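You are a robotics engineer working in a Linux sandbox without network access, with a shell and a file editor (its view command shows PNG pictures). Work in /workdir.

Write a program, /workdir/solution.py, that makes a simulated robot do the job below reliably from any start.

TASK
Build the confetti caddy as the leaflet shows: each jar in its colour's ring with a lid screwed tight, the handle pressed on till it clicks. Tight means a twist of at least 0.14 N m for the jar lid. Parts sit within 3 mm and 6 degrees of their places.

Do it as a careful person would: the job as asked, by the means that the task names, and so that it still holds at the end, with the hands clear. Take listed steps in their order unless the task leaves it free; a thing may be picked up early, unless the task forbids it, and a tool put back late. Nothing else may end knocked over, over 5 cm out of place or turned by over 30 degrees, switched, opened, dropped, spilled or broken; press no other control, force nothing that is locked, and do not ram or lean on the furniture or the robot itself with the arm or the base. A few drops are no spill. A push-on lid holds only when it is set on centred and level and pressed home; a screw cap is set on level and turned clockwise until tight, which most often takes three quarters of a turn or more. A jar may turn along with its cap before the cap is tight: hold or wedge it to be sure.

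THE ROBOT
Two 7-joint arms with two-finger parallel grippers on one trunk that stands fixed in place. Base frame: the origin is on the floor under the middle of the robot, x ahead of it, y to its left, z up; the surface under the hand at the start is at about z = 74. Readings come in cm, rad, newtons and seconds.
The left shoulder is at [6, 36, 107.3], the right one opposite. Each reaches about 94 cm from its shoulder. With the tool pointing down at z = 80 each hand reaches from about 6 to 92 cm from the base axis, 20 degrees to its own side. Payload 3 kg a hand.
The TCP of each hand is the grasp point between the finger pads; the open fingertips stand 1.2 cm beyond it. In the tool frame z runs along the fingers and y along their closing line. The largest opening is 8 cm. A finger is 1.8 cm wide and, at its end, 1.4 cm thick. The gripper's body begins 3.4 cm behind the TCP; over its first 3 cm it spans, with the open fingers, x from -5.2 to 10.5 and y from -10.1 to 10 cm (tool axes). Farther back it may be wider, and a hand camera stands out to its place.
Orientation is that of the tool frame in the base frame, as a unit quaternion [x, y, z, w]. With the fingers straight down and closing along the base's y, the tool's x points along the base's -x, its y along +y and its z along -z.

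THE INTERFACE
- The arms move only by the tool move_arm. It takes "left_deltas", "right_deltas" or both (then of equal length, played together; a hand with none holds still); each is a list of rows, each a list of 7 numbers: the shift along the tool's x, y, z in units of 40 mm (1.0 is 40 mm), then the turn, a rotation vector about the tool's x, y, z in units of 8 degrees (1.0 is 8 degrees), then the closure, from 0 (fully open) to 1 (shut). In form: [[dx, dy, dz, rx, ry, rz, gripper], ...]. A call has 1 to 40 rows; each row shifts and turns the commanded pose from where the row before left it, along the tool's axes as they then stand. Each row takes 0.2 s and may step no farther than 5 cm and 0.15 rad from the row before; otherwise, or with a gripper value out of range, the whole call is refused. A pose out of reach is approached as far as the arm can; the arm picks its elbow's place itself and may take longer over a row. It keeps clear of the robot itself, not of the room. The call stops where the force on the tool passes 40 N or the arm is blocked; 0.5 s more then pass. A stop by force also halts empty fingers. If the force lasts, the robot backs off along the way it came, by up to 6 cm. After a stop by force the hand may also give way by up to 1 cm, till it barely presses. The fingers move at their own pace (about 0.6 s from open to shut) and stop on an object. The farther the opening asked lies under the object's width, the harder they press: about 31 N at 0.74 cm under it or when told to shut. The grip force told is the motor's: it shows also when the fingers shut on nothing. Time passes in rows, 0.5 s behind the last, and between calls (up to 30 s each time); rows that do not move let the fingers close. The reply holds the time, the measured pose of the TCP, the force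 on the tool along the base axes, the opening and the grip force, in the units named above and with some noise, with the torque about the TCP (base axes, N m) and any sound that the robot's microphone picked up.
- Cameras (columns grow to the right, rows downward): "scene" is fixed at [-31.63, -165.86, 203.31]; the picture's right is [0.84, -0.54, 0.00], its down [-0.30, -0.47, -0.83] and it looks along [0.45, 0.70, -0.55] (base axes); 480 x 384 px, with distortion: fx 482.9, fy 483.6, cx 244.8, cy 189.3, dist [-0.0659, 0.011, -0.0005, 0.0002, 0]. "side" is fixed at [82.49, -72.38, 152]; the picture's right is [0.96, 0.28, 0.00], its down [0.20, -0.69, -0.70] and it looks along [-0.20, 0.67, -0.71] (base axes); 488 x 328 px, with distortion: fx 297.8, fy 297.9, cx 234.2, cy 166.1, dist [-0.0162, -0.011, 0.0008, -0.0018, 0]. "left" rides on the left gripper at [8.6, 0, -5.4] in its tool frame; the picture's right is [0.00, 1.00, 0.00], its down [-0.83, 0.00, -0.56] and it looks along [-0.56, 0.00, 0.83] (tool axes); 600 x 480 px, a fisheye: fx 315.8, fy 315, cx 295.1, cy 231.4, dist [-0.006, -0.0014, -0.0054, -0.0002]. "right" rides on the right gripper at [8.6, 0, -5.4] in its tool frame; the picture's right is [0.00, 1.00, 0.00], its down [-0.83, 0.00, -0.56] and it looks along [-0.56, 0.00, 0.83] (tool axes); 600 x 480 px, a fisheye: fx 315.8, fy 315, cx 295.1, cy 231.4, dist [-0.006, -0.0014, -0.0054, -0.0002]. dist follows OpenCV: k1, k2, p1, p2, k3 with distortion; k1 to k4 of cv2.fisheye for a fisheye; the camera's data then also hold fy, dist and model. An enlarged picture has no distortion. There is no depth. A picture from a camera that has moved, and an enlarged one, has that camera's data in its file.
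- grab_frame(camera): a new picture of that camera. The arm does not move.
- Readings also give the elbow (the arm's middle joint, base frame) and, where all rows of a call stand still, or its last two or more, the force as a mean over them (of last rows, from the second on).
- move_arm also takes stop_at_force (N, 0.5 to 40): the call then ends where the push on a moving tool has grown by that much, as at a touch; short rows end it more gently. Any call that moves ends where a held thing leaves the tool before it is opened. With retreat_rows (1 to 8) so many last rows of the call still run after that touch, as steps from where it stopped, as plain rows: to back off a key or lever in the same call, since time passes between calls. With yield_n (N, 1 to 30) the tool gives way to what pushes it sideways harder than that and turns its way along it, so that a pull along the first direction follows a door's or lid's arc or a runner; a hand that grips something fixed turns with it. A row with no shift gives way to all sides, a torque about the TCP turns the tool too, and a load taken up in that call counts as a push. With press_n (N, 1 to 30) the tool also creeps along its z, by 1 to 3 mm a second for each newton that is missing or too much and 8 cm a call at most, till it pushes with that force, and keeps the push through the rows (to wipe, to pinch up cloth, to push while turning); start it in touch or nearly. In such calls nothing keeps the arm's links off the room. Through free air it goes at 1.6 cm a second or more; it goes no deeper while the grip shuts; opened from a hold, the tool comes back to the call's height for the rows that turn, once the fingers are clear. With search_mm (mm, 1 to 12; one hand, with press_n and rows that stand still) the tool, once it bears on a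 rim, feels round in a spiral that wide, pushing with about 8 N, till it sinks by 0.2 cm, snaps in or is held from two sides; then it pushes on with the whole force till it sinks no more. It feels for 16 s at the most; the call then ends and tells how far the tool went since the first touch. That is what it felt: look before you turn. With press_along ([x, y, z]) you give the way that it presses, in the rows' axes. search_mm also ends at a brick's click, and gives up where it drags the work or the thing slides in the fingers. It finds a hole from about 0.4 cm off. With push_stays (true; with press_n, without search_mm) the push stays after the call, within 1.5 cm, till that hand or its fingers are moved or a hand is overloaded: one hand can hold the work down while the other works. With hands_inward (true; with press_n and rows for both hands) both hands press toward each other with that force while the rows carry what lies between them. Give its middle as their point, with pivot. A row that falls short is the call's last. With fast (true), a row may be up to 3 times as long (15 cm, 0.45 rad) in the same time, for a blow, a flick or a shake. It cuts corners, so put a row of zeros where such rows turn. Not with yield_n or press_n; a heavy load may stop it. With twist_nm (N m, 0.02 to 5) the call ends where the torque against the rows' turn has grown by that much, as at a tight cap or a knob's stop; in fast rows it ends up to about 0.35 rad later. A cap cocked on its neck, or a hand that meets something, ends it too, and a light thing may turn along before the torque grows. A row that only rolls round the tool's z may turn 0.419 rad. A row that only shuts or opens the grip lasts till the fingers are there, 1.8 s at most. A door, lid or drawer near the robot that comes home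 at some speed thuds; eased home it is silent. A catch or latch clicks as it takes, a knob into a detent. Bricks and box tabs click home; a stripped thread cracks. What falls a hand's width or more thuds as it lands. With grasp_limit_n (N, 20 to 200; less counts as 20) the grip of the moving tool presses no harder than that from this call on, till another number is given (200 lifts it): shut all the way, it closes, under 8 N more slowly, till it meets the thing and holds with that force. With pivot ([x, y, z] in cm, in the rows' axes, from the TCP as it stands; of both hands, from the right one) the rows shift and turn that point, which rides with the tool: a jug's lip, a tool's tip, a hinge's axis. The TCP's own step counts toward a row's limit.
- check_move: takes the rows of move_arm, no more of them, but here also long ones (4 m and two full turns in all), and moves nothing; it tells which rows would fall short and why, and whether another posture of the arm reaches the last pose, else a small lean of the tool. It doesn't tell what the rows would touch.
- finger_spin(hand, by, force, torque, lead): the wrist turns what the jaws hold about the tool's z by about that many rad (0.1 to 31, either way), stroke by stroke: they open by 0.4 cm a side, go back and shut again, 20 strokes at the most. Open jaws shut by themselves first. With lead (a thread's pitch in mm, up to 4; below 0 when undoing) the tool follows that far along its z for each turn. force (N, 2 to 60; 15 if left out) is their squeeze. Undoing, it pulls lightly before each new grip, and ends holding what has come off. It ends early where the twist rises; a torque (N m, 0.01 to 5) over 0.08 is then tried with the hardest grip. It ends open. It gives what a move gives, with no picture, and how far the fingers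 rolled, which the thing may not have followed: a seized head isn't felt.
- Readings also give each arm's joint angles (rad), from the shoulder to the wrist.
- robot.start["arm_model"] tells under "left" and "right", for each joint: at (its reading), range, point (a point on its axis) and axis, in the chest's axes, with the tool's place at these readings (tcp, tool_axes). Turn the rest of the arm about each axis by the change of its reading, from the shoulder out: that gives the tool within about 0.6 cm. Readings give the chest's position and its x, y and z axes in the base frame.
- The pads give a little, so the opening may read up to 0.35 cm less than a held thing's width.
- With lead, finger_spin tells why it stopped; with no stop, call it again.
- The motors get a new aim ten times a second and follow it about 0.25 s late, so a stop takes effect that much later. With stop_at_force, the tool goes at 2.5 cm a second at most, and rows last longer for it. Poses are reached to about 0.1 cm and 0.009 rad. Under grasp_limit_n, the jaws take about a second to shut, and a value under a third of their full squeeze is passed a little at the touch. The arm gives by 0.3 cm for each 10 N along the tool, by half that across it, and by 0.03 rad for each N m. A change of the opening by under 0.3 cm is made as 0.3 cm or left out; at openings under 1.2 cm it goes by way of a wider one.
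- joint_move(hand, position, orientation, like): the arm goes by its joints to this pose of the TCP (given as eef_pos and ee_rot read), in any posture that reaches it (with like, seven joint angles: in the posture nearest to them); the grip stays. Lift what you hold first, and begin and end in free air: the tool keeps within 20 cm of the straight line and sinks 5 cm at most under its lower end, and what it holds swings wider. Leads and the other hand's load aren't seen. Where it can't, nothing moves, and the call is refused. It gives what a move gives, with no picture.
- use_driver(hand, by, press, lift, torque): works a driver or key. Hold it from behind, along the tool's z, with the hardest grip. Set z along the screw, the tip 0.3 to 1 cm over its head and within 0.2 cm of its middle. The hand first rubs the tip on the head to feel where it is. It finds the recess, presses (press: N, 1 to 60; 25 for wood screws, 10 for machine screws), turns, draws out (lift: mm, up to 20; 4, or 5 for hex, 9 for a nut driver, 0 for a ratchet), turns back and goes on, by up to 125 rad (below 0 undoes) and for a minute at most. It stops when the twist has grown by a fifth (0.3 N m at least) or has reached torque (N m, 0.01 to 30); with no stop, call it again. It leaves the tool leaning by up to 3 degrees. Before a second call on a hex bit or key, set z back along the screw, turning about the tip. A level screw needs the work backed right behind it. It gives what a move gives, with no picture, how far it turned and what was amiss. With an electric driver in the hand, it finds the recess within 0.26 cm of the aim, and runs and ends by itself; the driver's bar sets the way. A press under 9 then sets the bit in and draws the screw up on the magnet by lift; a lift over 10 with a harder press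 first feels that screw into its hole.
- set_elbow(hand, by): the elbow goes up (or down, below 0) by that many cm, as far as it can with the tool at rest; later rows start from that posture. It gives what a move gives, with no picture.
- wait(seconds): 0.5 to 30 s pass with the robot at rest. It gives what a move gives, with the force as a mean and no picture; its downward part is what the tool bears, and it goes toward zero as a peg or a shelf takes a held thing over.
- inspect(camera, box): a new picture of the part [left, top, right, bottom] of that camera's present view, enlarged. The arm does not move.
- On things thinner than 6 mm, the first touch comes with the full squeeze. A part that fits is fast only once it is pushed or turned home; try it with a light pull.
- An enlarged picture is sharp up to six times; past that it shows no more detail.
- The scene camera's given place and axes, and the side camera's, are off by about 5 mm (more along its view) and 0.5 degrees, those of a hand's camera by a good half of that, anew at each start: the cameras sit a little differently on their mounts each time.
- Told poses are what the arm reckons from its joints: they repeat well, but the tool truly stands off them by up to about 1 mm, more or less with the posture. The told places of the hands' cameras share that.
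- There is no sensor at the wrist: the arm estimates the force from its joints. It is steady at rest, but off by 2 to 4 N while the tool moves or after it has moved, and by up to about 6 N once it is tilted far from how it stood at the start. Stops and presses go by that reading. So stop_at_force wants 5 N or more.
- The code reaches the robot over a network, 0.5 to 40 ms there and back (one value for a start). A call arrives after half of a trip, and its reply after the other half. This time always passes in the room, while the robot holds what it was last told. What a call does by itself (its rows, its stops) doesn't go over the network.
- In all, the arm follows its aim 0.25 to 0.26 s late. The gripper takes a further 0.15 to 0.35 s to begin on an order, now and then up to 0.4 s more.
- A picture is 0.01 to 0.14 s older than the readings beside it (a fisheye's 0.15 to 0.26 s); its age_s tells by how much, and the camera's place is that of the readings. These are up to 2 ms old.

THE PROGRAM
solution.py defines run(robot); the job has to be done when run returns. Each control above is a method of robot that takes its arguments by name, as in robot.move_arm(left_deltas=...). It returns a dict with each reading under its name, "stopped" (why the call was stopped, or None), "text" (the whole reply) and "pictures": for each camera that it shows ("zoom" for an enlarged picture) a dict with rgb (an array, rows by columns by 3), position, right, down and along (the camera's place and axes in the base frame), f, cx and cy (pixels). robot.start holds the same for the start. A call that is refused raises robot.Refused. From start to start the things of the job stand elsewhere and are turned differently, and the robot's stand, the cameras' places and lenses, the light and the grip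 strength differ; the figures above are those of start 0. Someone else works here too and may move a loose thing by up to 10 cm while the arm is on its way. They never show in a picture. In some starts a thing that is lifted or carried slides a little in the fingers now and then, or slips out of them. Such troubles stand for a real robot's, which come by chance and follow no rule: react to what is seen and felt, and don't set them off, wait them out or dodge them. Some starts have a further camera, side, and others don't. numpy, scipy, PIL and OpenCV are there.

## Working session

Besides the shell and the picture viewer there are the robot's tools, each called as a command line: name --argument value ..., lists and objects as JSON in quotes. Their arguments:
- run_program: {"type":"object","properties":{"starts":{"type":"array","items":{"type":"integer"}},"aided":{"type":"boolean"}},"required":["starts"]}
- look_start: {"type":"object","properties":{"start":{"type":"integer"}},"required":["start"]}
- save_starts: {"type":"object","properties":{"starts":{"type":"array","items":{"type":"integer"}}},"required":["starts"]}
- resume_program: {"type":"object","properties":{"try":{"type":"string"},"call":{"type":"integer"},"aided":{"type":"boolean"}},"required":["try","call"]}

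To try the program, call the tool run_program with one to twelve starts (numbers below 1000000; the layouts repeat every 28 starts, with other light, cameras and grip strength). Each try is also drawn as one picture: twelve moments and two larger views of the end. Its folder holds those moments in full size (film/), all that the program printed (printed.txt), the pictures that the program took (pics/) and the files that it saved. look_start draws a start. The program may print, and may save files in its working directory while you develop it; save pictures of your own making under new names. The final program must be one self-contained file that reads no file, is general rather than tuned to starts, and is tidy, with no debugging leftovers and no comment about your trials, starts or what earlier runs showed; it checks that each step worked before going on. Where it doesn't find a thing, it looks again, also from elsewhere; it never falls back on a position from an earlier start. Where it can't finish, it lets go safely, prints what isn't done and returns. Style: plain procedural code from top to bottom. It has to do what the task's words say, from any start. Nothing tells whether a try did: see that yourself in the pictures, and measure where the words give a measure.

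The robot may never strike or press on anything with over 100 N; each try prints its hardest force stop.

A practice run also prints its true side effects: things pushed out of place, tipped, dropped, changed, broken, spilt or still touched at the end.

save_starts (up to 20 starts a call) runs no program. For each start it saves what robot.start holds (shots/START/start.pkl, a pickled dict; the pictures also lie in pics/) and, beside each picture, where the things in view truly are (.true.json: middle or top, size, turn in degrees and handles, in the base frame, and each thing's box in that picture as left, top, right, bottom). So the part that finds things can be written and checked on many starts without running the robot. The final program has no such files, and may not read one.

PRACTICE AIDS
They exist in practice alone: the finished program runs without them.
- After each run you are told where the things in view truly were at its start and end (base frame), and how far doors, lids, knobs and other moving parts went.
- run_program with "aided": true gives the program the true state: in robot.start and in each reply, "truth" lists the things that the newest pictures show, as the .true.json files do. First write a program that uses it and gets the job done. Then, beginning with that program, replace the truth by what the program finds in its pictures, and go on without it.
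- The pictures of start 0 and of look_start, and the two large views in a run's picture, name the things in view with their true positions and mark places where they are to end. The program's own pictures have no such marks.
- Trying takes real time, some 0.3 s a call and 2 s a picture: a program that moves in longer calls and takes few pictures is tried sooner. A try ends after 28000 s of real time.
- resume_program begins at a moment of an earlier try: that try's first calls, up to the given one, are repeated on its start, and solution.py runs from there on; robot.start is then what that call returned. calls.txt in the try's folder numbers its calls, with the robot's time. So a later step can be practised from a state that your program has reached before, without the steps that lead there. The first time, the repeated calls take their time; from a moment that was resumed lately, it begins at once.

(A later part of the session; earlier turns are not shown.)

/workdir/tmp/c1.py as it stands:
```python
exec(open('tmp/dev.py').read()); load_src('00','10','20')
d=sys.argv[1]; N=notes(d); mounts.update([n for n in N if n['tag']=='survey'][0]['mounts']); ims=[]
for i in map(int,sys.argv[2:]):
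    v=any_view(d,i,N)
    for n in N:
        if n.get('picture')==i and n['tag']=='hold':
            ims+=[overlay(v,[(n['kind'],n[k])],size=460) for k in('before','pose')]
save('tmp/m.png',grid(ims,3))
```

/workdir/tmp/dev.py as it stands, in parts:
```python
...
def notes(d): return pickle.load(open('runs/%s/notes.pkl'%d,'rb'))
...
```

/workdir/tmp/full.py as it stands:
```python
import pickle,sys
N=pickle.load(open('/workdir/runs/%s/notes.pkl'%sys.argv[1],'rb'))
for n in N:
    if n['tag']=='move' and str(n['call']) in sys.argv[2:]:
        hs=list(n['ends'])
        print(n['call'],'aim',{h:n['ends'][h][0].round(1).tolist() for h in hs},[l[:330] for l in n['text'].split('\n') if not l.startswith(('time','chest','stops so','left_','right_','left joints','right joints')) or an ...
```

run_program --starts '[28,32,34,45,46,47,49,51]'

```text
start 28: the program ran to its end; ended at 1840 s after 878 calls; force stops 0; side effects: caddy pillar3 on the floor; picture: runs/036_start28/film.png
truly, at the start (base frame, cm): wooden pillar middle [65.9, 38.8, 77.5], turned -90.0 degrees; wooden pillar middle [65.9, 33.6, 77.5], turned -90.0 degrees; wooden pillar middle [70.0, 27.2, 77.2], turned -12.0 degrees; wooden pillar middle [55.7, 28.5, 77.2], turned -165.0 degrees; well plate middle [79.4, 30.0, 77.4], turned -90.0 degrees; white confetti jar middle [85.3, -27.4, 79.2], turned 0.0 degrees; gold confetti jar middle [64.4, -23.0, 79.2], turned 134.0 degrees; silver confetti jar middle [81.9, -34.4, 79.2], turned 155.0 degrees; pink confetti jar middle [74.0, -40.2, 79.2], turned 82.0 degrees; blue confetti jar middle [73.7, -22.8, 79.2], turned -34.0 degrees; green confetti jar middle [74.0, -31.9, 79.2], turned -22.0 degrees; confetti scoop middle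 [58.6, 32.5, 80.0], turned -90.0 degrees; picker pen middle [58.6, 38.5, 80.4], turned -90.0 degrees; jar lid middle [52.0, -22.9, 74.7], turned -107.0 degrees; jar lid middle [60.4, -29.8, 75.5], turned -172.0 degrees; jar lid middle [58.6, -36.9, 75.5], turned 90.0 degrees
truly, at the end (base frame, cm): wooden pillar middle [69.3, -10.9, 78.1], turned 29.0 degrees; wooden pillar middle [78.3, 9.6, 78.1], turned 79.0 degrees; wooden pillar middle [78.3, -10.0, 78.1], turned 123.0 degrees; wooden pillar middle [37.7, 3.6, 0.8], turned 140.0 degrees; well plate middle [79.4, 29.3, 77.4], turned -90.0 degrees; white confetti jar middle [85.4, -28.1, 79.2], turned 1.0 degrees; gold confetti jar middle [64.5, -23.7, 79.2], turned 134.0 degrees; silver confetti jar middle [82.0, -35.1, 79.2], turned 155.0 degrees; pink confetti jar middle [74.1, -40.9, 79.2], turned 82.0 degrees; blue confetti jar middle [73.8, -23.5, 79.2], turned -34.0 degrees; green confetti jar middle [74.1, -32.6, 79.2], turned -22.0 degrees; confetti scoop middle [58.6, 31.8, 80.0], turned -90.0 degrees; picker pen middle [58.6, 37.8, 80.4], turned -89.0 degrees; jar lid middle [52.0, -22.9, 74.7], turned -107.0 degrees; jar lid middle [60.5, -30.5, 75.5], turned -172.0 degrees; jar lid middle [58.7, -37.6, 75.5], turned 90.0 degrees
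Looking again: the left arm did not get to its aim: stopped in row 23 (left hand): the held thing left the tool; the commanded pose is now the
Looking again: the pillar is not where it was
Looking again: a lid beside the pillar has moved
Looking again: a pillar beside the pillar has moved
Looking again: the lid is not where it was
Looking again: the pillar is not where it was
Looking again: the pillar is not where it was
Looking again: the pillar is not where it was
Looking again: the fingers missed the pillar
Looking again: the fingers missed the pillar
Looking again: the fingers missed the pillar
Not done: pillar 4, well plate, pink jar, blue jar, green jar, white jar, gold jar, silver jar, pink lid, blue lid, green lid, white lid, gold lid, silver lid, scoop, pen, handle
sim 1840 real 5061 calls 878

start 32: the program ran to its end; ended at 1491 s after 730 calls; force stops 1, the hardest at 40 N; side effects: none; picture: runs/036_start32/film.png
truly, at the start (base frame, cm): wooden pillar middle [70.9, 33.8, 77.5], turned -90.0 degrees; wooden pillar middle [70.9, 28.6, 77.5], turned -90.0 degrees; wooden pillar middle [70.9, 23.4, 77.5], turned -90.0 degrees; wooden pillar middle [59.3, 12.7, 77.2], turned 155.0 degrees; well plate middle [84.4, 25.0, 77.4], turned -90.0 degrees; white confetti jar middle [56.9, -38.1, 78.4], turned 28.0 degrees; gold confetti jar middle [87.6, -27.8, 79.2], turned -170.0 degrees; silver confetti jar middle [87.6, -41.9, 79.2], turned 0.0 degrees; pink confetti jar middle [79.9, -39.3, 79.2], turned -16.0 degrees; blue confetti jar middle [88.5, -34.5, 79.2], turned 93.0 degrees; green confetti jar middle [79.4, -33.7, 79.2], turned 0.0 degrees; confetti scoop middle [63.6, 27.5, 80.0], turned -90.0 degrees; picker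 pen middle [63.6, 33.5, 80.4], turned -90.0 degrees; jar lid middle [60.5, -23.4, 75.5], turned 150.0 degrees; jar lid middle [64.4, -36.7, 75.5], turned 76.0 degrees; jar lid middle [67.9, -44.9, 75.5], turned -5.0 degrees
truly, at the end (base frame, cm): wooden pillar middle [74.2, 6.2, 78.1], turned 46.0 degrees; wooden pillar middle [74.4, -15.2, 78.1], turned 105.0 degrees; wooden pillar middle [83.2, 5.4, 78.1], turned 75.0 degrees; wooden pillar middle [83.4, -14.2, 78.1], turned 141.0 degrees; well plate middle [78.8, -4.4, 81.0], turned -89.0 degrees; white confetti jar middle [75.4, 1.7, 81.0], turned -39.0 degrees; gold confetti jar middle [75.4, -4.5, 81.0], turned 171.0 degrees; silver confetti jar middle [75.5, -10.6, 81.0], turned -118.0 degrees; pink confetti jar middle [82.2, 1.8, 81.0], turned -26.0 degrees; blue confetti jar middle [82.2, -4.5, 81.0], turned 78.0 degrees; green confetti jar middle [82.4, -10.6, 81.0], turned 101.0 degrees; confetti scoop middle [78.7, 6.2, 80.8], turned 151.0 degrees; picker pen middle [78.8, -15.0, 81.2], turned -74.0 degrees; jar lid middle [82.2, -4.5, 85.2], turned -122.0 degrees; jar lid middle [75.4, 1.7, 85.2], turned -111.0 degrees; jar lid middle [75.5, -10.6, 85.2], turned 135.0 degrees
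The caddy is built.
sim 1491 real 2793 calls 730

start 34: the program ran to its end; ended at 1513 s after 749 calls; force stops 0; side effects: none; picture: runs/036_start34/film.png
truly, at the start (base frame, cm): wooden pillar middle [57.4, 29.4, 77.2], turned 172.0 degrees; wooden pillar middle [60.9, 33.6, 77.5], turned -90.0 degrees; wooden pillar middle [63.3, 28.3, 77.2], turned -157.0 degrees; wooden pillar middle [50.0, 23.9, 77.2], turned 128.0 degrees; well plate middle [74.4, 30.0, 77.4], turned -90.0 degrees; white confetti jar middle [79.7, -25.8, 79.2], turned 4.0 degrees; gold confetti jar middle [80.8, -14.3, 79.2], turned 64.0 degrees; silver confetti jar middle [63.6, -16.6, 79.2], turned 95.0 degrees; pink confetti jar middle [66.4, -35.0, 79.2], turned 36.0 degrees; blue confetti jar middle [69.7, -17.2, 79.2], turned -91.0 degrees; green confetti jar middle [73.9, -27.0, 79.2], turned -63.0 degrees; confetti scoop middle [53.6, 32.5, 80.0], turned -90.0 degrees; picker pen middle [53.6, 38.5, 80.4], turned -90.0 degrees; jar lid middle [55.0, -18.9, 75.5], turned -131.0 degrees; jar lid middle [73.0, -38.4, 75.5], turned 178.0 degrees; jar lid middle [58.2, -34.8, 75.5], turned -114.0 degrees
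truly, at the end (base frame, cm): wooden pillar middle [73.4, 10.3, 78.1], turned -158.0 degrees; wooden pillar middle [64.4, 11.2, 78.1], turned 76.0 degrees; wooden pillar middle [73.5, -9.3, 78.1], turned -64.0 degrees; wooden pillar middle [64.5, -10.2, 78.1], turned 175.0 degrees; well plate middle [68.9, 0.4, 81.0], turned -90.0 degrees; white confetti jar middle [65.6, 6.7, 81.0], turned 25.0 degrees; gold confetti jar middle [65.5, 0.4, 81.0], turned 61.0 degrees; silver confetti jar middle [65.5, -5.9, 81.0], turned 91.0 degrees; pink confetti jar middle [72.4, 6.7, 81.0], turned 68.0 degrees; blue confetti jar middle [72.4, 0.5, 81.0], turned -113.0 degrees; green confetti jar middle [72.4, -5.7, 81.0], turned -133.0 degrees; confetti scoop middle [68.9, 11.0, 80.8], turned 150.0 degrees; picker pen middle [69.0, -10.2, 81.2], turned -145.0 degrees; jar lid middle [72.4, 6.7, 85.2], turned -41.0 degrees; jar lid middle [65.6, 6.7, 85.2], turned 38.0 degrees; jar lid middle [72.4, -5.7, 85.2], turned 97.0 degrees
Looking again: the pillar did not stay where it was put
Looking again: the left arm did not get to its aim: stopped in row 29 (left hand): the held thing left the tool; the commanded pose is now the
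The caddy is built.
sim 1514 real 2850 calls 749

start 45: the program ran to its end; ended at 1558 s after 747 calls; force stops 0; side effects: none; picture: runs/036_start45/film.png
truly, at the start (base frame, cm): wooden pillar middle [65.9, 38.8, 77.5], turned -90.0 degrees; wooden pillar middle [62.3, 27.2, 77.2], turned 82.0 degrees; wooden pillar middle [65.9, 28.4, 77.5], turned -90.0 degrees; wooden pillar middle [55.6, 28.4, 77.2], turned 106.0 degrees; well plate middle [79.4, 30.0, 77.4], turned -90.0 degrees; white confetti jar middle [85.4, -30.6, 79.2], turned 86.0 degrees; gold confetti jar middle [79.9, -17.7, 79.2], turned -176.0 degrees; silver confetti jar middle [83.9, -39.3, 79.2], turned -137.0 degrees; pink confetti jar middle [75.1, -34.7, 79.2], turned -41.0 degrees; blue confetti jar middle [51.6, -26.1, 78.4], turned 86.0 degrees; green confetti jar middle [74.4, -28.7, 79.2], turned 0.0 degrees; confetti scoop middle [58.6, 32.5, 80.0], turned -90.0 degrees; picker pen middle [58.6, 38.5, 80.4], turned -90.0 degrees; jar lid middle [65.5, -16.0, 75.5], turned 9.0 degrees; jar lid middle [58.6, -28.7, 75.5], turned 90.0 degrees; jar lid middle [58.6, -36.9, 75.5], turned 90.0 degrees
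truly, at the end (base frame, cm): wooden pillar middle [69.4, 11.2, 78.1], turned 50.0 degrees; wooden pillar middle [78.5, -9.3, 78.1], turned 58.0 degrees; wooden pillar middle [69.5, -10.2, 78.1], turned -91.0 degrees; well plate middle [74.0, 0.5, 81.0], turned -89.0 degrees; white confetti jar middle [70.5, 6.6, 81.0], turned 58.0 degrees; gold confetti jar middle [70.6, 0.4, 81.0], turned 91.0 degrees; silver confetti jar middle [70.7, -5.7, 81.0], turned 145.0 degrees; pink confetti jar middle [77.3, 6.7, 81.0], turned 148.0 degrees; blue confetti jar middle [77.3, 0.5, 81.0], turned 52.0 degrees; green confetti jar middle [77.5, -5.7, 81.0], turned 58.0 degrees; confetti scoop middle [74.0, 11.1, 80.8], turned 151.0 degrees; picker pen middle [74.0, -10.1, 81.2], turned -60.0 degrees; jar lid middle [77.3, 6.7, 85.2], turned -144.0 degrees; jar lid middle [77.5, -5.7, 85.2], turned -49.0 degrees; jar lid middle [70.6, 0.4, 85.2], turned -94.0 degrees; jar lid middle [70.7, -5.7, 85.2], turned 107.0 degrees
The caddy is built.
sim 1558 real 2828 calls 747

start 46: the program ran to its end; ended at 1865 s after 954 calls; force stops 0; side effects: none; picture: runs/036_start46/film.png
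truly, at the start (base frame, cm): wooden pillar middle [65.0, 26.8, 77.2], turned 177.0 degrees; wooden pillar middle [60.9, 33.6, 77.5], turned -90.0 degrees; wooden pillar middle [60.9, 28.4, 77.5], turned -90.0 degrees; wooden pillar middle [47.8, 27.8, 76.4], turned -111.0 degrees; well plate middle [74.4, 30.0, 77.4], turned -90.0 degrees; white confetti jar middle [59.8, -17.3, 79.2], turned -70.0 degrees; gold confetti jar middle [69.4, -20.5, 79.2], turned 0.0 degrees; silver confetti jar middle [78.3, -38.5, 79.2], turned -104.0 degrees; pink confetti jar middle [70.1, -40.8, 79.2], turned 116.0 degrees; blue confetti jar middle [53.4, -17.7, 79.2], turned -20.0 degrees; green confetti jar middle [70.8, -26.2, 79.2], turned 83.0 degrees; confetti scoop middle [53.6, 32.5, 80.0], turned -90.0 degrees; picker pen middle [53.6, 38.5, 80.4], turned -90.0 degrees; jar lid middle [47.0, -30.7, 74.7], turned -38.0 degrees; jar lid middle [55.1, -36.9, 75.5], turned 75.0 degrees; jar lid middle [61.7, -34.3, 75.5], turned 47.0 degrees
truly, at the end (base frame, cm): wooden pillar middle [73.4, -9.3, 78.1], turned -51.0 degrees; wooden pillar middle [64.5, 11.2, 78.1], turned 77.0 degrees; wooden pillar middle [73.5, 10.3, 78.1], turned -12.0 degrees; wooden pillar middle [64.5, -10.2, 78.1], turned 160.0 degrees; well plate middle [69.0, 0.4, 81.0], turned -90.0 degrees; white confetti jar middle [65.7, 6.7, 81.0], turned 78.0 degrees; gold confetti jar middle [65.6, 0.4, 81.0], turned 42.0 degrees; silver confetti jar middle [65.7, -5.9, 81.0], turned -83.0 degrees; pink confetti jar middle [72.4, 6.7, 81.0], turned -70.0 degrees; blue confetti jar middle [72.4, 0.4, 81.0], turned 41.0 degrees; green confetti jar middle [72.3, -5.7, 81.0], turned 180.0 degrees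; confetti scoop middle [69.0, 11.1, 80.8], turned 150.0 degrees; picker pen middle [69.0, -10.1, 81.2], turned 121.0 degrees; jar lid middle [65.7, 6.7, 85.2], turned -116.0 degrees; jar lid middle [65.6, 0.4, 85.2], turned -51.0 degrees; jar lid middle [72.3, -5.7, 85.2], turned -81.0 degrees
Looking again: the left arm did not get to its aim: stopped in row 4 (left hand): the held thing left the tool; the commanded pose is now the 
Looking again: the left arm did not get to its aim: stopped in row 5 (left hand): the held thing left the tool; the commanded pose is now the 
Looking again: the right arm did not get to its aim: stopped in row 11 (right hand): the held thing left the tool; the commanded pose is now th
Looking again: the lid is not where it was
Looking again: the right arm did not get to its aim: stopped in row 17 (right hand): the held thing left the tool; the commanded pose is now th
Looking again: the left arm did not get to its aim: stopped in row 9 (left hand): the held thing left the tool; the commanded pose is now the 
The caddy is built.
sim 1865 real 3216 calls 954

start 47: the program ran to its end; ended at 1494 s after 713 calls; force stops 0; side effects: none; picture: runs/036_start47/film.png
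truly, at the start (base frame, cm): wooden pillar middle [65.9, 38.8, 77.5], turned -90.0 degrees; wooden pillar middle [65.9, 33.6, 77.5], turned -90.0 degrees; wooden pillar middle [62.3, 30.2, 77.2], turned -134.0 degrees; wooden pillar middle [57.4, -5.1, 77.2], turned 51.0 degrees; well plate middle [79.4, 30.0, 77.4], turned -90.0 degrees; white confetti jar middle [83.8, -34.9, 79.2], turned -20.0 degrees; gold confetti jar middle [75.1, -22.1, 79.2], turned -135.0 degrees; silver confetti jar middle [83.6, -13.9, 79.2], turned -92.0 degrees; pink confetti jar middle [74.1, -39.5, 79.2], turned -44.0 degrees; blue confetti jar middle [84.4, -21.6, 79.2], turned -118.0 degrees; green confetti jar middle [72.9, -28.8, 79.2], turned -146.0 degrees; confetti scoop middle [58.6, 32.5, 80.0], turned -90.0 degrees; picker pen middle [58.6, 38.5, 80.4], turned -90.0 degrees; jar lid middle [53.0, -38.7, 75.2], turned -156.0 degrees; jar lid middle [58.6, -28.7, 75.5], turned 90.0 degrees; jar lid middle [59.5, -34.8, 75.5], turned -144.0 degrees
truly, at the end (base frame, cm): wooden pillar middle [69.3, 11.2, 78.1], turned 47.0 degrees; wooden pillar middle [69.3, -10.2, 78.1], turned 60.0 degrees; wooden pillar middle [78.3, 10.3, 78.1], turned -45.0 degrees; wooden pillar middle [78.3, -9.3, 78.1], turned 36.0 degrees; well plate middle [73.8, 0.5, 81.0], turned -90.0 degrees; white confetti jar middle [70.5, 6.7, 81.0], turned -65.0 degrees; gold confetti jar middle [70.4, 0.5, 81.0], turned 134.0 degrees; silver confetti jar middle [70.3, -5.7, 81.0], turned 100.0 degrees; pink confetti jar middle [77.2, 6.7, 81.0], turned 3.0 degrees; blue confetti jar middle [77.2, 0.4, 81.0], turned -66.0 degrees; green confetti jar middle [77.1, -5.8, 81.0], turned -158.0 degrees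; confetti scoop middle [73.8, 11.1, 80.8], turned 149.0 degrees; picker pen middle [73.8, -10.1, 81.2], turned -60.0 degrees; jar lid middle [70.3, -5.7, 85.2], turned -79.0 degrees; jar lid middle [77.1, -5.8, 85.2], turned -84.0 degrees; jar lid middle [70.5, 6.7, 85.2], turned 37.0 degrees
The caddy is built.
sim 1494 real 2786 calls 713

start 49: the program ran to its end; ended at 1519 s after 745 calls; force stops 0; side effects: none; picture: runs/036_start49/film.png
truly, at the start (base frame, cm): wooden pillar middle [52.0, 37.7, 77.2], turned -1.0 degrees; wooden pillar middle [60.4, 39.3, 77.2], turned 19.0 degrees; wooden pillar middle [55.9, 38.4, 77.5], turned -90.0 degrees; wooden pillar middle [47.0, 35.2, 77.2], turned -149.0 degrees; well plate middle [69.4, 40.0, 77.4], turned -90.0 degrees; white confetti jar middle [70.9, -12.3, 79.2], turned 10.0 degrees; gold confetti jar middle [46.6, -13.3, 79.2], turned 12.0 degrees; silver confetti jar middle [71.5, -24.5, 79.2], turned -43.0 degrees; pink confetti jar middle [64.0, -31.2, 79.2], turned -96.0 degrees; blue confetti jar middle [74.8, -4.5, 79.2], turned -39.0 degrees; green confetti jar middle [64.1, -15.9, 79.2], turned 31.0 degrees; confetti scoop middle [48.6, 42.5, 80.0], turned -90.0 degrees; picker pen middle [48.6, 48.5, 80.4], turned -90.0 degrees; jar lid middle [43.0, -6.9, 75.2], turned 152.0 degrees; jar lid middle [48.6, -18.7, 75.5], turned 90.0 degrees; jar lid middle [50.5, -30.9, 75.5], turned -1.0 degrees
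truly, at the end (base frame, cm): wooden pillar middle [59.5, 21.2, 78.1], turned -1.0 degrees; wooden pillar middle [68.5, 0.7, 78.1], turned -84.0 degrees; wooden pillar middle [68.5, 20.3, 78.1], turned -104.0 degrees; wooden pillar middle [59.5, -0.2, 78.1], turned -73.0 degrees; well plate middle [63.9, 10.4, 81.0], turned -90.0 degrees; white confetti jar middle [60.6, 16.7, 81.0], turned -13.0 degrees; gold confetti jar middle [60.6, 10.5, 81.0], turned -2.0 degrees; silver confetti jar middle [60.5, 4.2, 81.0], turned 15.0 degrees; pink confetti jar middle [67.4, 16.6, 81.0], turned 19.0 degrees; blue confetti jar middle [67.4, 10.4, 81.0], turned -14.0 degrees; green confetti jar middle [67.4, 4.2, 81.0], turned 168.0 degrees; confetti scoop middle [63.9, 21.0, 80.8], turned 150.0 degrees; picker pen middle [63.9, -0.1, 81.2], turned -180.0 degrees; jar lid middle [60.5, 4.2, 85.2], turned 12.0 degrees; jar lid middle [67.4, 4.2, 85.2], turned -14.0 degrees; jar lid middle [60.6, 10.5, 85.2], turned -104.0 degrees
Looking again: the lid is not where it was
The caddy is built.
sim 1519 real 2768 calls 745

start 51: the program ran to its end; ended at 1643 s after 781 calls; force stops 0; side effects: none; picture: runs/036_start51/film.png
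truly, at the start (base frame, cm): wooden pillar middle [50.9, 28.8, 77.5], turned -90.0 degrees; wooden pillar middle [50.9, 23.6, 77.5], turned -90.0 degrees; wooden pillar middle [50.9, 18.4, 77.5], turned -90.0 degrees; wooden pillar middle [39.1, 31.5, 77.2], turned -88.0 degrees; well plate middle [64.4, 20.0, 77.4], turned -90.0 degrees; white confetti jar middle [69.4, -40.8, 79.2], turned -1.0 degrees; gold confetti jar middle [59.4, -30.5, 79.2], turned 0.0 degrees; silver confetti jar middle [68.5, -50.5, 79.2], turned -151.0 degrees; pink confetti jar middle [63.7, -43.5, 79.2], turned 6.0 degrees; blue confetti jar middle [40.3, -27.1, 79.2], turned 158.0 degrees; green confetti jar middle [57.4, -36.7, 79.2], turned -76.0 degrees; confetti scoop middle [43.6, 22.5, 80.0], turned -90.0 degrees; picker pen middle [43.6, 28.5, 80.4], turned -90.0 degrees; jar lid middle [50.3, -26.1, 75.5], turned -57.0 degrees; jar lid middle [43.6, -38.7, 75.5], turned 90.0 degrees; jar lid middle [43.6, -46.9, 75.5], turned 90.0 degrees
truly, at the end (base frame, cm): wooden pillar middle [55.9, -21.1, 78.1], turned 34.0 degrees; wooden pillar middle [64.9, -0.6, 78.1], turned 148.0 degrees; wooden pillar middle [64.9, -20.2, 78.1], turned -56.0 degrees; wooden pillar middle [55.9, 0.3, 78.1], turned 148.0 degrees; well plate middle [60.4, -10.3, 81.0], turned -90.0 degrees; white confetti jar middle [57.0, -4.2, 81.0], turned 45.0 degrees; gold confetti jar middle [57.0, -10.5, 81.0], turned -11.0 degrees; silver confetti jar middle [57.1, -16.5, 81.0], turned -128.0 degrees; pink confetti jar middle [63.9, -4.2, 81.0], turned 168.0 degrees; blue confetti jar middle [63.9, -10.4, 81.0], turned -173.0 degrees; green confetti jar middle [63.7, -16.6, 81.0], turned 163.0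 degrees; confetti scoop middle [60.4, 0.3, 80.8], turned 151.0 degrees; picker pen middle [60.4, -20.9, 81.2], turned -77.0 degrees; jar lid middle [63.9, -4.2, 85.2], turned 146.0 degrees; jar lid middle [63.7, -16.6, 85.2], turned -63.0 degrees; jar lid middle [57.0, -4.2, 85.2], turned -46.0 degrees
Looking again: the green jar does not sit in the fingers as it should
The caddy is built.
sim 1643 real 3094 calls 781
```

```bash
cd /workdir; export OMP_NUM_THREADS=1; python tmp/sum.py 036 | cut -c1-220 | head -70; python tmp/notes.py 036_start28 0 200 way,trouble,hold,survey | cut -c1-220 | head -40
```

```text
036_start28 done 3 searches 1 time 1839 Not done: pillar 4, well plate, pink jar, blue jar, green jar, white jar, gold jar, silver 
    c83 survey has 19 
    c138 heard: thud 
    c138 after 2: the left arm did not get to its aim: stopped in row 23 (left hand): the held thing left the tool; the commande 
    c140 heard: thud 
    c141 heard: thud 
    c201 survey has 19 
    c208 after 2: the pillar is not where it was 
    c277 after 2: a lid beside the pillar has moved 
    c341 survey has 19 
    c345 after 2: a pillar beside the pillar has moved 
    c415 after 2: the lid is not where it was 
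    c480 survey has 19 
    c506 after 3: the pillar is not where it was 
    c572 survey has 19 
    c579 after 3: the pillar is not where it was 
    c649 after 3: the pillar is not where it was 
    c711 survey has 19 
    c722 after 3: the fingers missed the pillar 
    c784 survey has 19 
    c795 after 3: the fingers missed the pillar 
    c871 after 3: the fingers missed the pillar
036_start32 done 21 searches 2 time 1491 The caddy is built. 
    c236 1 (right hand): the force on the tool passed its limit at 40 N 
036_start34 done 20 searches 4 time 1513 The caddy is built. 
    c69 after 0: the pillar did not stay where it was put 
    c634 heard: thud 
    c634 after 17: the left arm did not get to its aim: stopped in row 29 (left hand): the held thing left the tool; the commande
036_start45 done 21 searches 6 time 1557 The caddy is built.
036_start46 done 21 searches 4 time 1864 The caddy is built. 
    c160 heard: thud 
    c160 after 4: the left arm did not get to its aim: stopped in row 4 (left hand): the held thing left the tool; the commanded 
    c203 heard: thud 
    c203 after 4: the left arm did not get to its aim: stopped in row 5 (left hand): the held thing left the tool; the commanded 
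    c362 after 10: the right arm did not get to its aim: stopped in row 11 (right hand): the held thing left the tool; the comman 
    c467 after 12: the lid is not where it was 
    c607 heard: thud 
    c607 after 14: the right arm did not get to its aim: stopped in row 17 (right hand): the held thing left the tool; the comman 
    c841 after 19: the left arm did not get to its aim: stopped in row 9 (left hand): the held thing left the tool; the commanded
036_start47 done 21 searches 7 time 1494 The caddy is built.
036_start49 done 21 searches 4 time 1519 The caddy is built. 
    c434 after 14: the lid is not where it was
036_start51 done 22 searches 5 time 1643 The caddy is built. 
    c401 after 13: the green jar does not sit in the fingers as it should
83 137s survey [73.78  0.41 76.72] plate scoop pen pink j blue j green  gold j silver white  lid lid lid lid lid handle pillar pillar pillar pillar
83 137s way pillar left cost 2.3 29/14>29/150 to pillar 1 arc 2 h1.1
95 186s hold pillar d[ 0.03  0.01 -0.  ] 4.7° q0.75 seen0.66 pic56 [0.39 0.69 0.76 0.68 0.66 0.75]
98 199s hold pillar d[0. 0. 0.] 0.0° q0.45 seen0.66 pic57 [0.45 0.47 0.58 0.59 0.55 0.5 ]
104 207s way pillar left cost 0.8 7/-150>7/15 to pillar 2 arc 9 h1.1
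115 223s hold pillar d[-0.03 -0.    0.01] 0.8° q0.77 seen0.72 pic63 [0.71 0.76 0.77 0.76 0.76 0.77]
117 231s hold pillar d[ 0.08 -0.06 -0.51] 1.3° q0.80 seen0.68 pic64 [0.13 0.19 0.8  0.71 0.67 0.75]
126 250s way pillar left cost 1.8 14/-75>14/75 to pillar 3 arc 5 h1.1
137 267s hold pillar d[-0.06 -0.    0.02] 0.7° q0.80 seen0.70 pic70 [0.74 0.8  0.8  0.81 0.79 0.77]
138 273s trouble text=the left arm did not get to its aim: stopped in row 23 (left hand): the held thing left the tool; the commanded pose is now the
```

View /workdir/runs/036_start28/film.png

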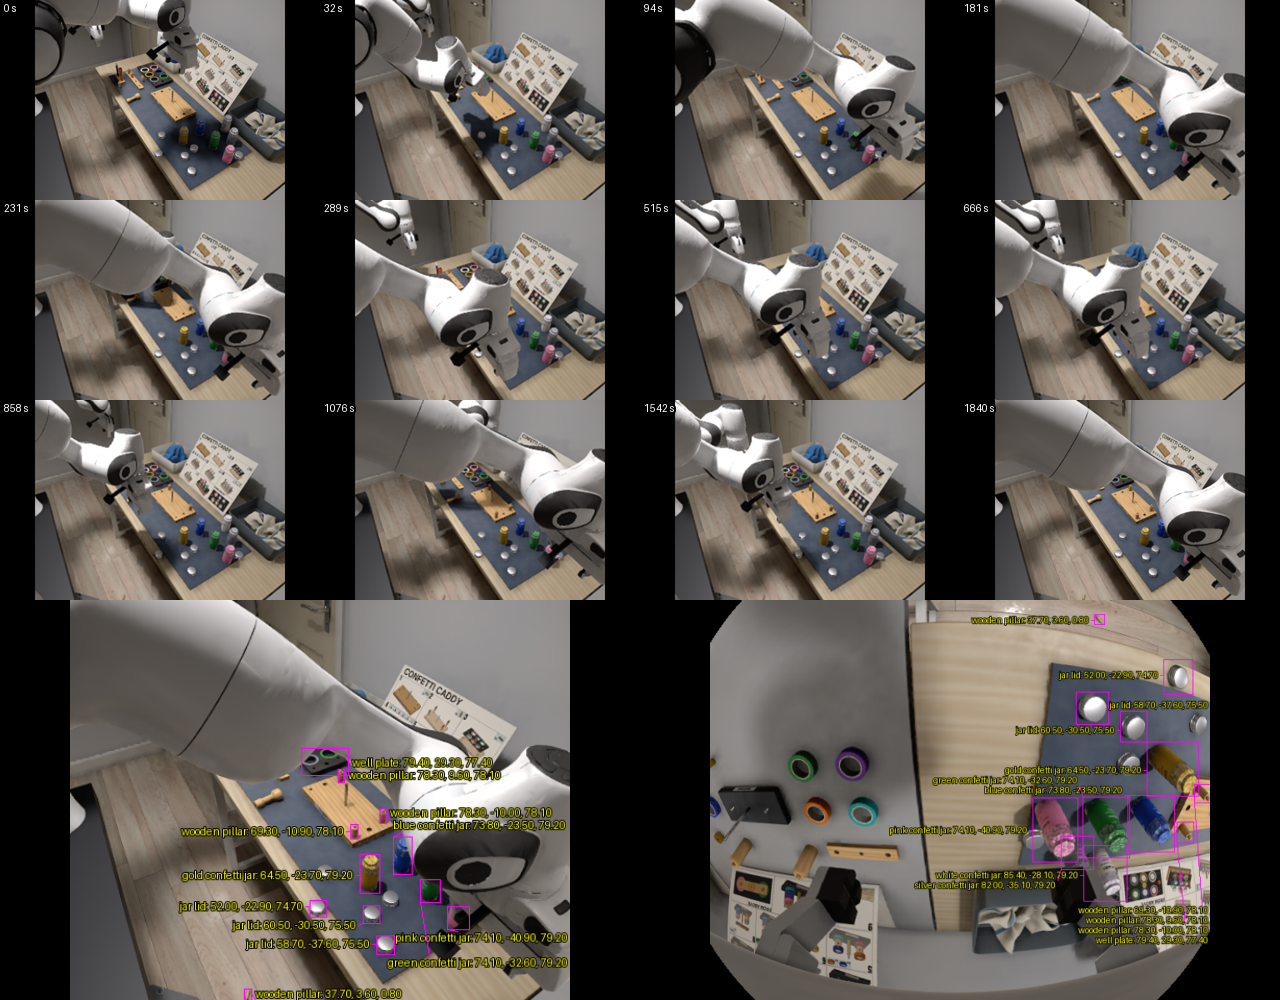

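```bash
cd /workdir && export OMP_NUM_THREADS=1; python tmp/notes.py 036_start28 126 142 | cut -c1-260; python tmp/full.py 036_start28 138 | cut -c1-900; cat tmp/slips.py
```

```text
126 250s refit pillar d[0.09 0.03 0.16] 1.4° q0.62 seen1.00 pic66
126 250s seated pillar 2 d[ 0.23 -0.03  0.  ] 0.0°
126 250s done name=pillar 2
126 250s way pillar left cost 1.8 14/-75>14/75 to pillar 3 arc 5 h1.1
129 257s neighbour scoop q0.84
129 257s neighbour pen q0.70
129 257s neighbour handle q0.92
129 257s neighbour pillar q0.79
130 257s refit pillar d[-0.   -0.01  0.01] 0.0° q0.81 seen1.00 pic68
132 258s refit pillar d[ 0.02 -0.    0.02] 0.0° q0.82 seen1.00 pic69
137 267s hold pillar d[-0.06 -0.    0.02] 0.7° q0.80 seen0.70 pic70 [0.74 0.8  0.8  0.81 0.79 0.77]
138 273s move {'left': [-3.37, 9.64, 5.67]} {} stopped in row 23 (left hand): the held thing left the tool; the commanded pose is now the
138 273s trouble text=the left arm did not get to its aim: stopped in row 23 (left hand): the held thing left the tool; the commanded pose is now the
138 aim {'left': [69.3, -10.3, 82.7]} ['left_eef_pos: [65.95, -0.62, 88.39]', 'left_ee_rot: [-0.32, 0.945, -0.044, -0.053]', 'left_ft_force: [1.4, -0.8, 0.5]', 'left_gripper_width: 0.0', 'left_joint angles: [0.527, 0.686, -0.007, 1.559, 0.182, 0.909, 1.061]', 'heard: thud', 'stopped in row 23 (left hand): the held thing left the tool; the commanded pose is now the measured one']
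import sys,glob,pickle,numpy as np,re
np.set_printoptions(precision=1,suppress=True,linewidth=200)
for pre in sys.argv[1:]:
  for f in sorted(glob.glob('runs/%s_start*/notes.pkl'%pre)):
    N=pickle.load(open(f,'rb')); lifts=0; out=[]
    for i,n in enumerate(N):
        if n['tag']=='way': w=n
        if n['tag']=='move' and n['options'].get('stop_at_force')==20: lifts+=1; t0=n['time']; p0=list(n['tools'].values())[0][0]
        if n['tag']=='move' and 'left the tool' in (n['stopped'] or ''):
            p=list(n['tools'].values())[0][0]; s=[m for m in N[i:] if m['tag']=='survey'][:1]
            out.append('\n   c%d lift %d %s t%.0f (+%.0f s) from %s at %s %s %s'%(n['call'],lifts,w['name'],n['time'],n['time']-t0,p0,p,re.findall('heard.*',n['text']),[(q['name'],q['pose'][0].round(1).tolist(),round(q['pose'][1][2,2],2)) for q in s[0]['parts'] if q['name']==w['name'] and not q['seat']] if s else ''))
    print(f[5:-10],'lifts',lifts,*out)
```

```bash
cd /workdir && export OMP_NUM_THREADS=1; python tmp/notes.py 036_start32 222 245 | cut -c1-220; echo; python tmp/notes.py 036_start34 47 70 | cut -c1-220
```

```text
222 382s caddy plate d[-0.03 -0.04  0.04] 0.0° q0.96 seen0.67 pic89
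222 382s mark ring d[-0.    0.03  0.  ] 0.0° q0.98 seen0.65 pic89
224 391s move {'right': [0.02, -0.07, 0.57]} {'stop_at_force': 7} stopped in row 30 (right hand): the force on the tool changed by as much as was asked; the
224 391s touch green jar left -0.03
227 394s refit jar d[0.12 0.03 0.  ] 0.3° q0.65 seen1.00 pic90
227 394s seated green jar d[ 0.11 -0.04 -0.02] 0.0°
227 394s done name=green jar
227 394s way white jar right cost 0.2 7/45>7/15 to white jar arc 13 h4.6
230 399s neighbour lid q0.73
230 399s neighbour lid q0.76
230 399s neighbour lid q0.62
230 399s neighbour lid q0.78
231 399s refit jar d[-0.08 -0.06 -0.  ] 0.0° q0.59 seen1.00 pic92
233 401s refit jar d[0.01 0.02 0.  ] 0.0° q0.60 seen1.00 pic93
236 405s move {'right': [-0.04, -0.03, 0.16]} {} stopped in row 1 (right hand): the force on the tool passed its limit at 40 N (the reading
238 409s hold jar d[ 0.02 -0.03 -0.02] 0.9° q0.58 seen0.88 pic94 [0.54 0.59 0.59 0.58 0.53 0.47]
240 414s hold jar d[0. 0. 0.] 0.0° q0.62 seen0.88 pic95 [0.62 0.64 0.64 0.65 0.62 0.64]
241 414s caddy plate d[ 0.06  0.04 -0.05] 0.0° q0.95 seen0.60 pic96
241 414s mark ring d[0.01 0.05 0.  ] 0.0° q1.01 seen0.60 pic96
243 423s move {'right': [0.03, -0.04, 0.7]} {'stop_at_force': 7} stopped in row 29 (right hand): the force on the tool changed by as much as was asked; the
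243 423s touch white jar left 0.10

47 55s caddy base d[-0.07 -0.03  0.05] 0.0° q0.91 seen1.00 pic28
47 55s survey [68.81  0.39 76.53] plate scoop pen pink j blue j green  gold j silver white  lid lid lid lid lid lid handle pillar pillar pillar pillar
47 55s way pillar left cost 1.8 22/0>22/90 to pillar 1 arc 1 h1.1
51 85s neighbour scoop q0.83
51 85s neighbour pen q0.68
51 85s neighbour pillar q0.60
51 85s neighbour pillar q0.85
51 85s neighbour pillar q0.38
52 85s refit pillar d[-0.06 -0.06  0.01] 0.0° q0.71 seen1.00 pic30
54 87s refit pillar d[0.01 0.   0.  ] 0.0° q0.75 seen1.00 pic31
59 96s hold pillar d[-0.04 -0.08 -0.02] 0.2° q0.62 seen0.65 pic32 [0.4  0.62 0.59 0.47 0.52 0.47]
61 103s hold pillar d[0. 0. 0.] 0.0° q0.42 seen0.68 pic33 [0.42 0.42 0.43 0.56 0.46 0.57]
62 103s caddy base d[ 0.18 -0.1   0.04] 0.0° q0.98 seen0.48 pic34
62 103s mark pin hole d[-0.04  0.01 -0.  ] 0.0° q0.98 seen1.00 pic34
64 107s move {'left': [0.0, -0.08, 1.31]} {'stop_at_force': 7} stopped in row 8 (left hand): the force on the tool changed by as much as was asked; the c
64 107s touch pillar 1 left 0.71
66 111s move {'left': [0.03, 0.01, 0.6]} {'stop_at_force': 7} stopped in row 4 (left hand): the force on the tool changed by as much as was asked; the c
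66 111s search pillar 1 left -0.00
69 114s refit pillar d[-0.29 -0.5   0.  ] 0.2° q0.26 seen1.00 pic35
69 114s trouble text=the pillar did not stay where it was put
```

```bash
cd /workdir && export OMP_NUM_THREADS=1; python - <<'E'
import pickle,re
N=pickle.load(open('runs/036_start32/notes.pkl','rb'))
for n in N:
    if n['tag']=='move' and 234<=n['call']<=237:
        t=n['text']; print(n['call'],n['options'],[l for l in t.splitlines() if l.startswith('right_') and 'joint' not in l and 'elbow' not in l or l.startswith('stopped')], n['ends']['right'][0].round(2))
E
python tmp/c1.py 036_start32 pic93 pic94 2>&1 | tail -3; python tmp/slips.py 036 | cut -c1-250
```

```text
234 {} ['right_eef_pos: [56.93, -38.13, 84.87]', 'right_ee_rot: [-0.382, 0.922, 0.024, 0.057]', 'right_ft_force: [-0.7, -1.8, 2.2]', 'right_wrist_torque: [0.28, -0.05, 0.24]', 'right_gripper_width: 4.19', 'right_grasp_force: 0.1'] [ 56.93 -38.1   84.85]
235 {'stop_at_force': 7} ['right_eef_pos: [56.96, -38.09, 83.0]', 'right_ee_rot: [-0.382, 0.922, 0.026, 0.061]', 'right_ft_force: [-0.3, -0.2, 2.6]', 'right_wrist_torque: [0.07, 0.07, 0.2]', 'right_gripper_width: 4.19', 'right_grasp_force: 0.1'] [ 56.93 -38.1   83.05]
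236 {} ['right_eef_pos: [56.92, -38.12, 83.16]', 'right_ee_rot: [-0.382, 0.922, 0.027, 0.06]', 'right_ft_force: [0.0, -0.7, 1.6]', 'right_mean force: [-0.82, -0.68, 4.3]', 'right_wrist_torque: [0.17, 0.1, 0.2]', 'right_gripper_width: 2.76', 'right_grasp_force: 37.8', 'stopped in row 1 (right hand): the force on the tool passed its limit at 40 N (the readings are from after the stop); the commanded pose is now the measured one'] [ 56.96 -38.09  83.  ]
237 {'stop_at_force': 20} ['right_eef_pos: [57.05, -38.14, 89.11]', 'right_ee_rot: [-0.382, 0.922, 0.026, 0.061]', 'right_ft_force: [0.1, -0.7, -0.1]', 'right_wrist_torque: [-0.05, 0.09, -0.01]', 'right_gripper_width: 2.76', 'right_grasp_force: 37.8'] [ 56.92 -38.12  89.16]
    for i in map(int,sys.argv[2:]):
             ~~~^^^^^^^^^^^^^^^^^^
ValueError: invalid literal for int() with base 10: 'pic93'
036_start28 lifts 4 
   c138 lift 3 pillar t273 (+6 s) from [55.7 28.3 84.4] at [66.  -0.6 88.4] ['heard: thud'] [('pillar', [65.8, 38.7, 77.6], np.float64(1.0)), ('pillar', [65.8, 40.5, 76.5], np.float64(0.58))]
036_start32 lifts 28
036_start34 lifts 28 
   c634 lift 25 pen t1310 (+8 s) from [53.7 38.2 89.7] at [55.7 -9.9 93.6] ['heard: thud'] [('pen', [55.7, -9.2, 80.4], np.float64(1.0))]
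036_start45 lifts 29
036_start46 lifts 33 
   c160 lift 6 plate t272 (+2 s) from [74.3 30.1 84.2] at [74.2 29.5 90.2] ['heard: thud'] [('plate', [74.4, 30.2, 76.6], np.float64(1.0))] 
   c203 lift 7 plate t339 (+2 s) from [74.4 30.4 84.1] at [73.9 27.8 88.2] ['heard: thud'] [('plate', [74.6, 30.2, 76.6], np.float64(1.0))] 
   c362 lift 14 silver jar t615 (+3 s) from [ 78.2 -38.6  89.9] at [ 67.5 -10.8  91.9] [] [('silver jar', [69.5, -16.6, 79.2], np.float64(1.0))] 
   c607 lift 22 lid t1136 (+5 s) from [ 46.9 -30.8  81.5] at [ 52.5 -19.6  89.4] ['heard: thud'] [('lid', [50.8, -20.9, 75.5], np.float64(1.0)), ('lid', [55.1, -36.9, 75.5], np.float64(1.0)), ('lid', [62.1, -41.4, 75.4], np.float64(1.0))] 
   c841 lift 31 handle t1674 (+4 s) from [57.  13.5 83. ] at [54.8 13.3 83.1] [] [('handle', [54.9, 12.6, 76.2], np.float64(0.09))]
036_start47 lifts 27
036_start49 lifts 28
036_start51 lifts 30
```

```bash
cd /workdir && export OMP_NUM_THREADS=1; python tmp/notes.py 036_start46 455 510 way,refit,trouble,survey,neighbour | cut -c1-200 | head -24; echo; python tmp/notes.py 036_start49 425 436 way,refit,trouble,neighbour | cut -c1-200; echo; python tmp/notes.py 036_start51 372 470 way,hold,trouble,stroke,spin,survey,touch,seated | cut -c1-200
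```

```text
462 814s refit closed jar d[-0.02  0.01  0.  ] 0.2° q0.79 seen1.00 pic176
462 814s way lid right cost 0.8 0/0>0/29 to blue lid arc 21 h0.8
466 824s neighbour lid q0.94
466 824s neighbour lid q0.92
467 824s refit lid d[0.53 0.54 0.  ] 0.0° q-0.02 seen1.00 pic178
467 824s trouble text=the lid is not where it was
493 847s refit closed jar d[0.06 0.12 0.05] 0.0° q0.43 seen0.83 pic190
493 847s refit jar d[0.05 0.03 0.05] 0.0° q0.56 seen0.67 pic190
493 847s refit jar d[-0.09  0.03  0.01] 0.0° q0.54 seen0.81 pic190
493 847s refit jar d[ 0.02 -0.13  0.02] 0.0° q0.67 seen0.10 pic190
493 847s refit jar d[0.   0.12 0.02] 0.0° q0.65 seen1.00 pic190
493 847s refit jar d[-0.07  0.02  0.03] 0.0° q0.65 seen1.00 pic190
493 847s survey [68.97  0.39 76.58] pillar* pillar* pillar* pillar* plate* pink j* blue j* green * gold j* white * silver* scoop pen lid lid lid lid lid handle
493 847s way lid right cost 0.8 0/0>0/29 to blue lid arc 21 h0.8
497 873s neighbour lid q0.95
497 873s neighbour lid q0.80
498 873s refit lid d[-0.1  -0.07  0.02] 0.0° q0.88 seen1.00 pic192
500 875s refit lid d[0.   0.   0.03] 0.0° q0.90 seen1.00 pic193

426 821s refit closed jar d[ 0.03 -0.03  0.02] 0.1° q0.79 seen1.00 pic150
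426 821s way lid right cost 0.8 0/0>0/0 to white lid arc 21 h0.8
431 832s neighbour lid q0.91
432 832s refit lid d[ 0.64 -0.    0.  ] 0.0° q0.55 seen1.00 pic152
434 834s refit lid d[ 0.17  0.12 -0.  ] 0.0° q0.18 seen1.00 pic153
434 834s trouble text=the lid is not where it was

372 714s seated blue jar d[ 0.09 -0.05  0.04] 0.0°
372 714s way lid right cost 2.8 15/0>14/0 to green lid arc 19 h0.9
383 729s hold lid d[-0.01  0.11 -0.02] 0.7° q0.80 seen0.76 pic139 [0.71 0.8  0.76 0.76 0.73 0.75]
385 738s hold lid d[0. 0. 0.] 0.0° q0.55 seen0.79 pic140 [0.55 0.65 0.68 0.63 0.64 0.63]
388 742s touch green lid left 0.74
397 793s stroke stroke=4.4 drop=-0.16
399 797s hold closed jar d[ 0.3   0.16 -0.11] 10.5° q0.44 seen0.89 pic142 [0.15 0.18 0.36 0.44 0.4  0.39]
401 803s hold closed jar d[0. 0. 0.] 0.0° q0.17 seen0.91 pic143 [0.17 0.21 0.29 0.38 0.31 0.3 ]
401 803s trouble text=the green jar does not sit in the fingers as it should
405 808s hold closed jar d[0. 0. 0.] 0.0° q0.12 seen0.90 pic144 [0.12 0.09 0.18 0.31 0.31 0.3 ]
408 814s hold closed jar d[ 1.74  0.84 -0.1 ] 20.6° q0.34 seen0.91 pic145 [ 0.02 -0.    0.24  0.34  0.32]
411 819s hold closed jar d[0. 0. 0.] 0.0° q0.33 seen0.97 pic147 [0.33 0.33 0.35]
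413 824s touch None left -0.56
441 850s survey [ 60.43 -10.38  76.49] plate* pink j* blue j* gold j* silver* white * pillar* pillar* pillar* pillar* scoop pen green  lid lid lid lid handle
441 850s way green jar right cost 0.2 8/-39>7/-44 to green jar arc 20 h4.6
454 896s hold jar d[ 0.05  0.15 -0.01] 0.8° q0.67 seen0.89 pic164 [0.47 0.67 0.65 0.65 0.64 0.47]
456 899s hold jar d[0. 0. 0.] 0.0° q0.63 seen0.88 pic165 [0.63 0.65 0.65 0.65 0.65 0.52]
459 908s touch green jar left 0.01
462 910s seated green jar d[-0.08  0.04  0.01] 0.0°
462 910s way lid right cost 0.8 0/0>0/-29 to green lid arc 20 h0.8
```

```bash
cd /workdir && export OMP_NUM_THREADS=1; python tmp/slips.py 027 028 029 030 031 032 033 2>/dev/null | grep -v "^0" | sed 's/np.float64//g' | cut -c1-200; grep -l "floor" runs/*/*.txt 2>/dev/null | head; ls runs/036_start28
```

```text
   c122 lift 4 pillar t245 (+5 s) from [65.9 38.7 84.6] at [68.8 16.2 84.6] [] [('pillar', [67.7, 15.7, 75.6], (0.02))] 
   c281 lift 11 gold jar t552 (+2 s) from [ 64.4 -23.   89.8] at [ 60.8 -23.   92. ] [] [('gold jar', [64.3, -23.0, 79.2], (1.0))]
   c122 lift 4 pillar t210 (+4 s) from [70.8 33.9 84.5] at [73.2 16.2 84.6] [] [('pillar', [76.3, 18.7, 76.1], (0.36))]
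   c137 lift 5 pillar t230 (+5 s) from [70.9 38.6 84.5] at [73.1 24.4 84.6] [] [('pillar', [76.9, 27.5, 75.6], (0.01))]
   c426 lift 18 lid t827 (+0 s) from [77.3 -5.6 88.6] at [77.3 -5.6 88.6] [] [('lid', [66.2, -36.9, 75.4], (1.0)), ('lid', [58.9, -39.0, 75.4], (1.0)), ('lid', [53.1, -30.4, 75.1], (0.95)), ('lid', [9
   c724 lift 28 handle t1516 (+0 s) from [ 45.9 -21.5  79.2] at [ 45.9 -21.5  79.2] [] [('handle', [43.7, -19.5, 76.1], (0.07))]
   c396 lift 17 lid t720 (+2 s) from [ 62.4 -35.2  82.3] at [ 63.3 -31.9  89.6] ['heard: thud'] [('lid', [53.5, -31.8, 75.6], (1.0)), ('lid', [63.2, -33.1, 75.6], (1.0)), ('lid', [48.1, -23.4, 75.3], 
   c555 lift 23 lid t1108 (+6 s) from [ 57.8 -51.5  82.1] at [ 59.7 -27.2  89.3] ['heard: thud'] [('lid', [59.4, -28.9, 75.4], (1.0))]
   c138 lift 5 pillar t226 (+2 s) from [66.  38.9 84.7] at [67.2 28.7 84.6] [] [('pillar', [66.9, 31.6, 77.5], (1.0))] 
   c715 lift 28 handle t1446 (+4 s) from [55.6 -0.1 82.6] at [58.4 -7.8 84.2] [] [('handle', [64.9, -9.3, 76.1], (0.07))]
   c719 lift 28 handle t1440 (+3 s) from [ 57.9 -18.7  87.8] at [63.4 -6.2 95.4] ['heard: thud'] [('handle', [61.6, -10.3, 78.8], (1.0))]
   c61 lift 1 pillar t109 (+5 s) from [46.7 26.7 84.2] at [51.6 11.1 84.2] [] [('pillar', [59.4, 38.7, 77.1], (1.0)), ('pillar', [52.3, 40.0, 77.1], (1.0)), ('pillar', [55.9, 38.4, 77.4], (1.0)), ('pi
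   c98 lift 2 pillar t183 (+0 s) from [59.2 38.7 84.3] at [59.2 38.7 84.3] [] [('pillar', [59.4, 38.7, 77.2], (1.0)), ('pillar', [52.2, 40.0, 77.1], (1.0)), ('pillar', [55.9, 38.4, 77.5], (1.0)), ('pi
   c565 lift 18 lid t1163 (+4 s) from [ 71.  -13.7  82.3] at [69.8 -6.1 89.4] ['heard: thud'] [('lid', [48.6, -18.8, 75.4], (1.0)), ('lid', [49.2, -25.1, 75.4], (1.0)), ('lid', [57.0, -22.3, 75.4], (1
   c623 lift 20 lid t1269 (+20 s) from [67.2 10.7 92. ] at [ 51.8   1.3 102.2] ['heard: thud'] [('lid', [48.7, -18.8, 75.5], (1.0)), ('lid', [49.2, -25.1, 75.4], (1.0)), ('lid', [56.9, -22.3, 75.5], (
   c530 lift 21 lid t1028 (+0 s) from [75.6 11.7 90.1] at [75.6 11.7 90.1] [] [('lid', [63.8, -31.9, 75.4], (1.0)), ('lid', [69.6, -31.2, 75.5], (1.0))]
calls.txt
film
film.png
notes.pkl
pics
printed.txt
solution.py
state104.pkl
state126.pkl
state201.pkl
state273.pkl
state341.pkl
state410.pkl
state480.pkl
state500.pkl
state572.pkl
state644.pkl
state711.pkl
state784.pkl
state83.pkl
state860.pkl
```

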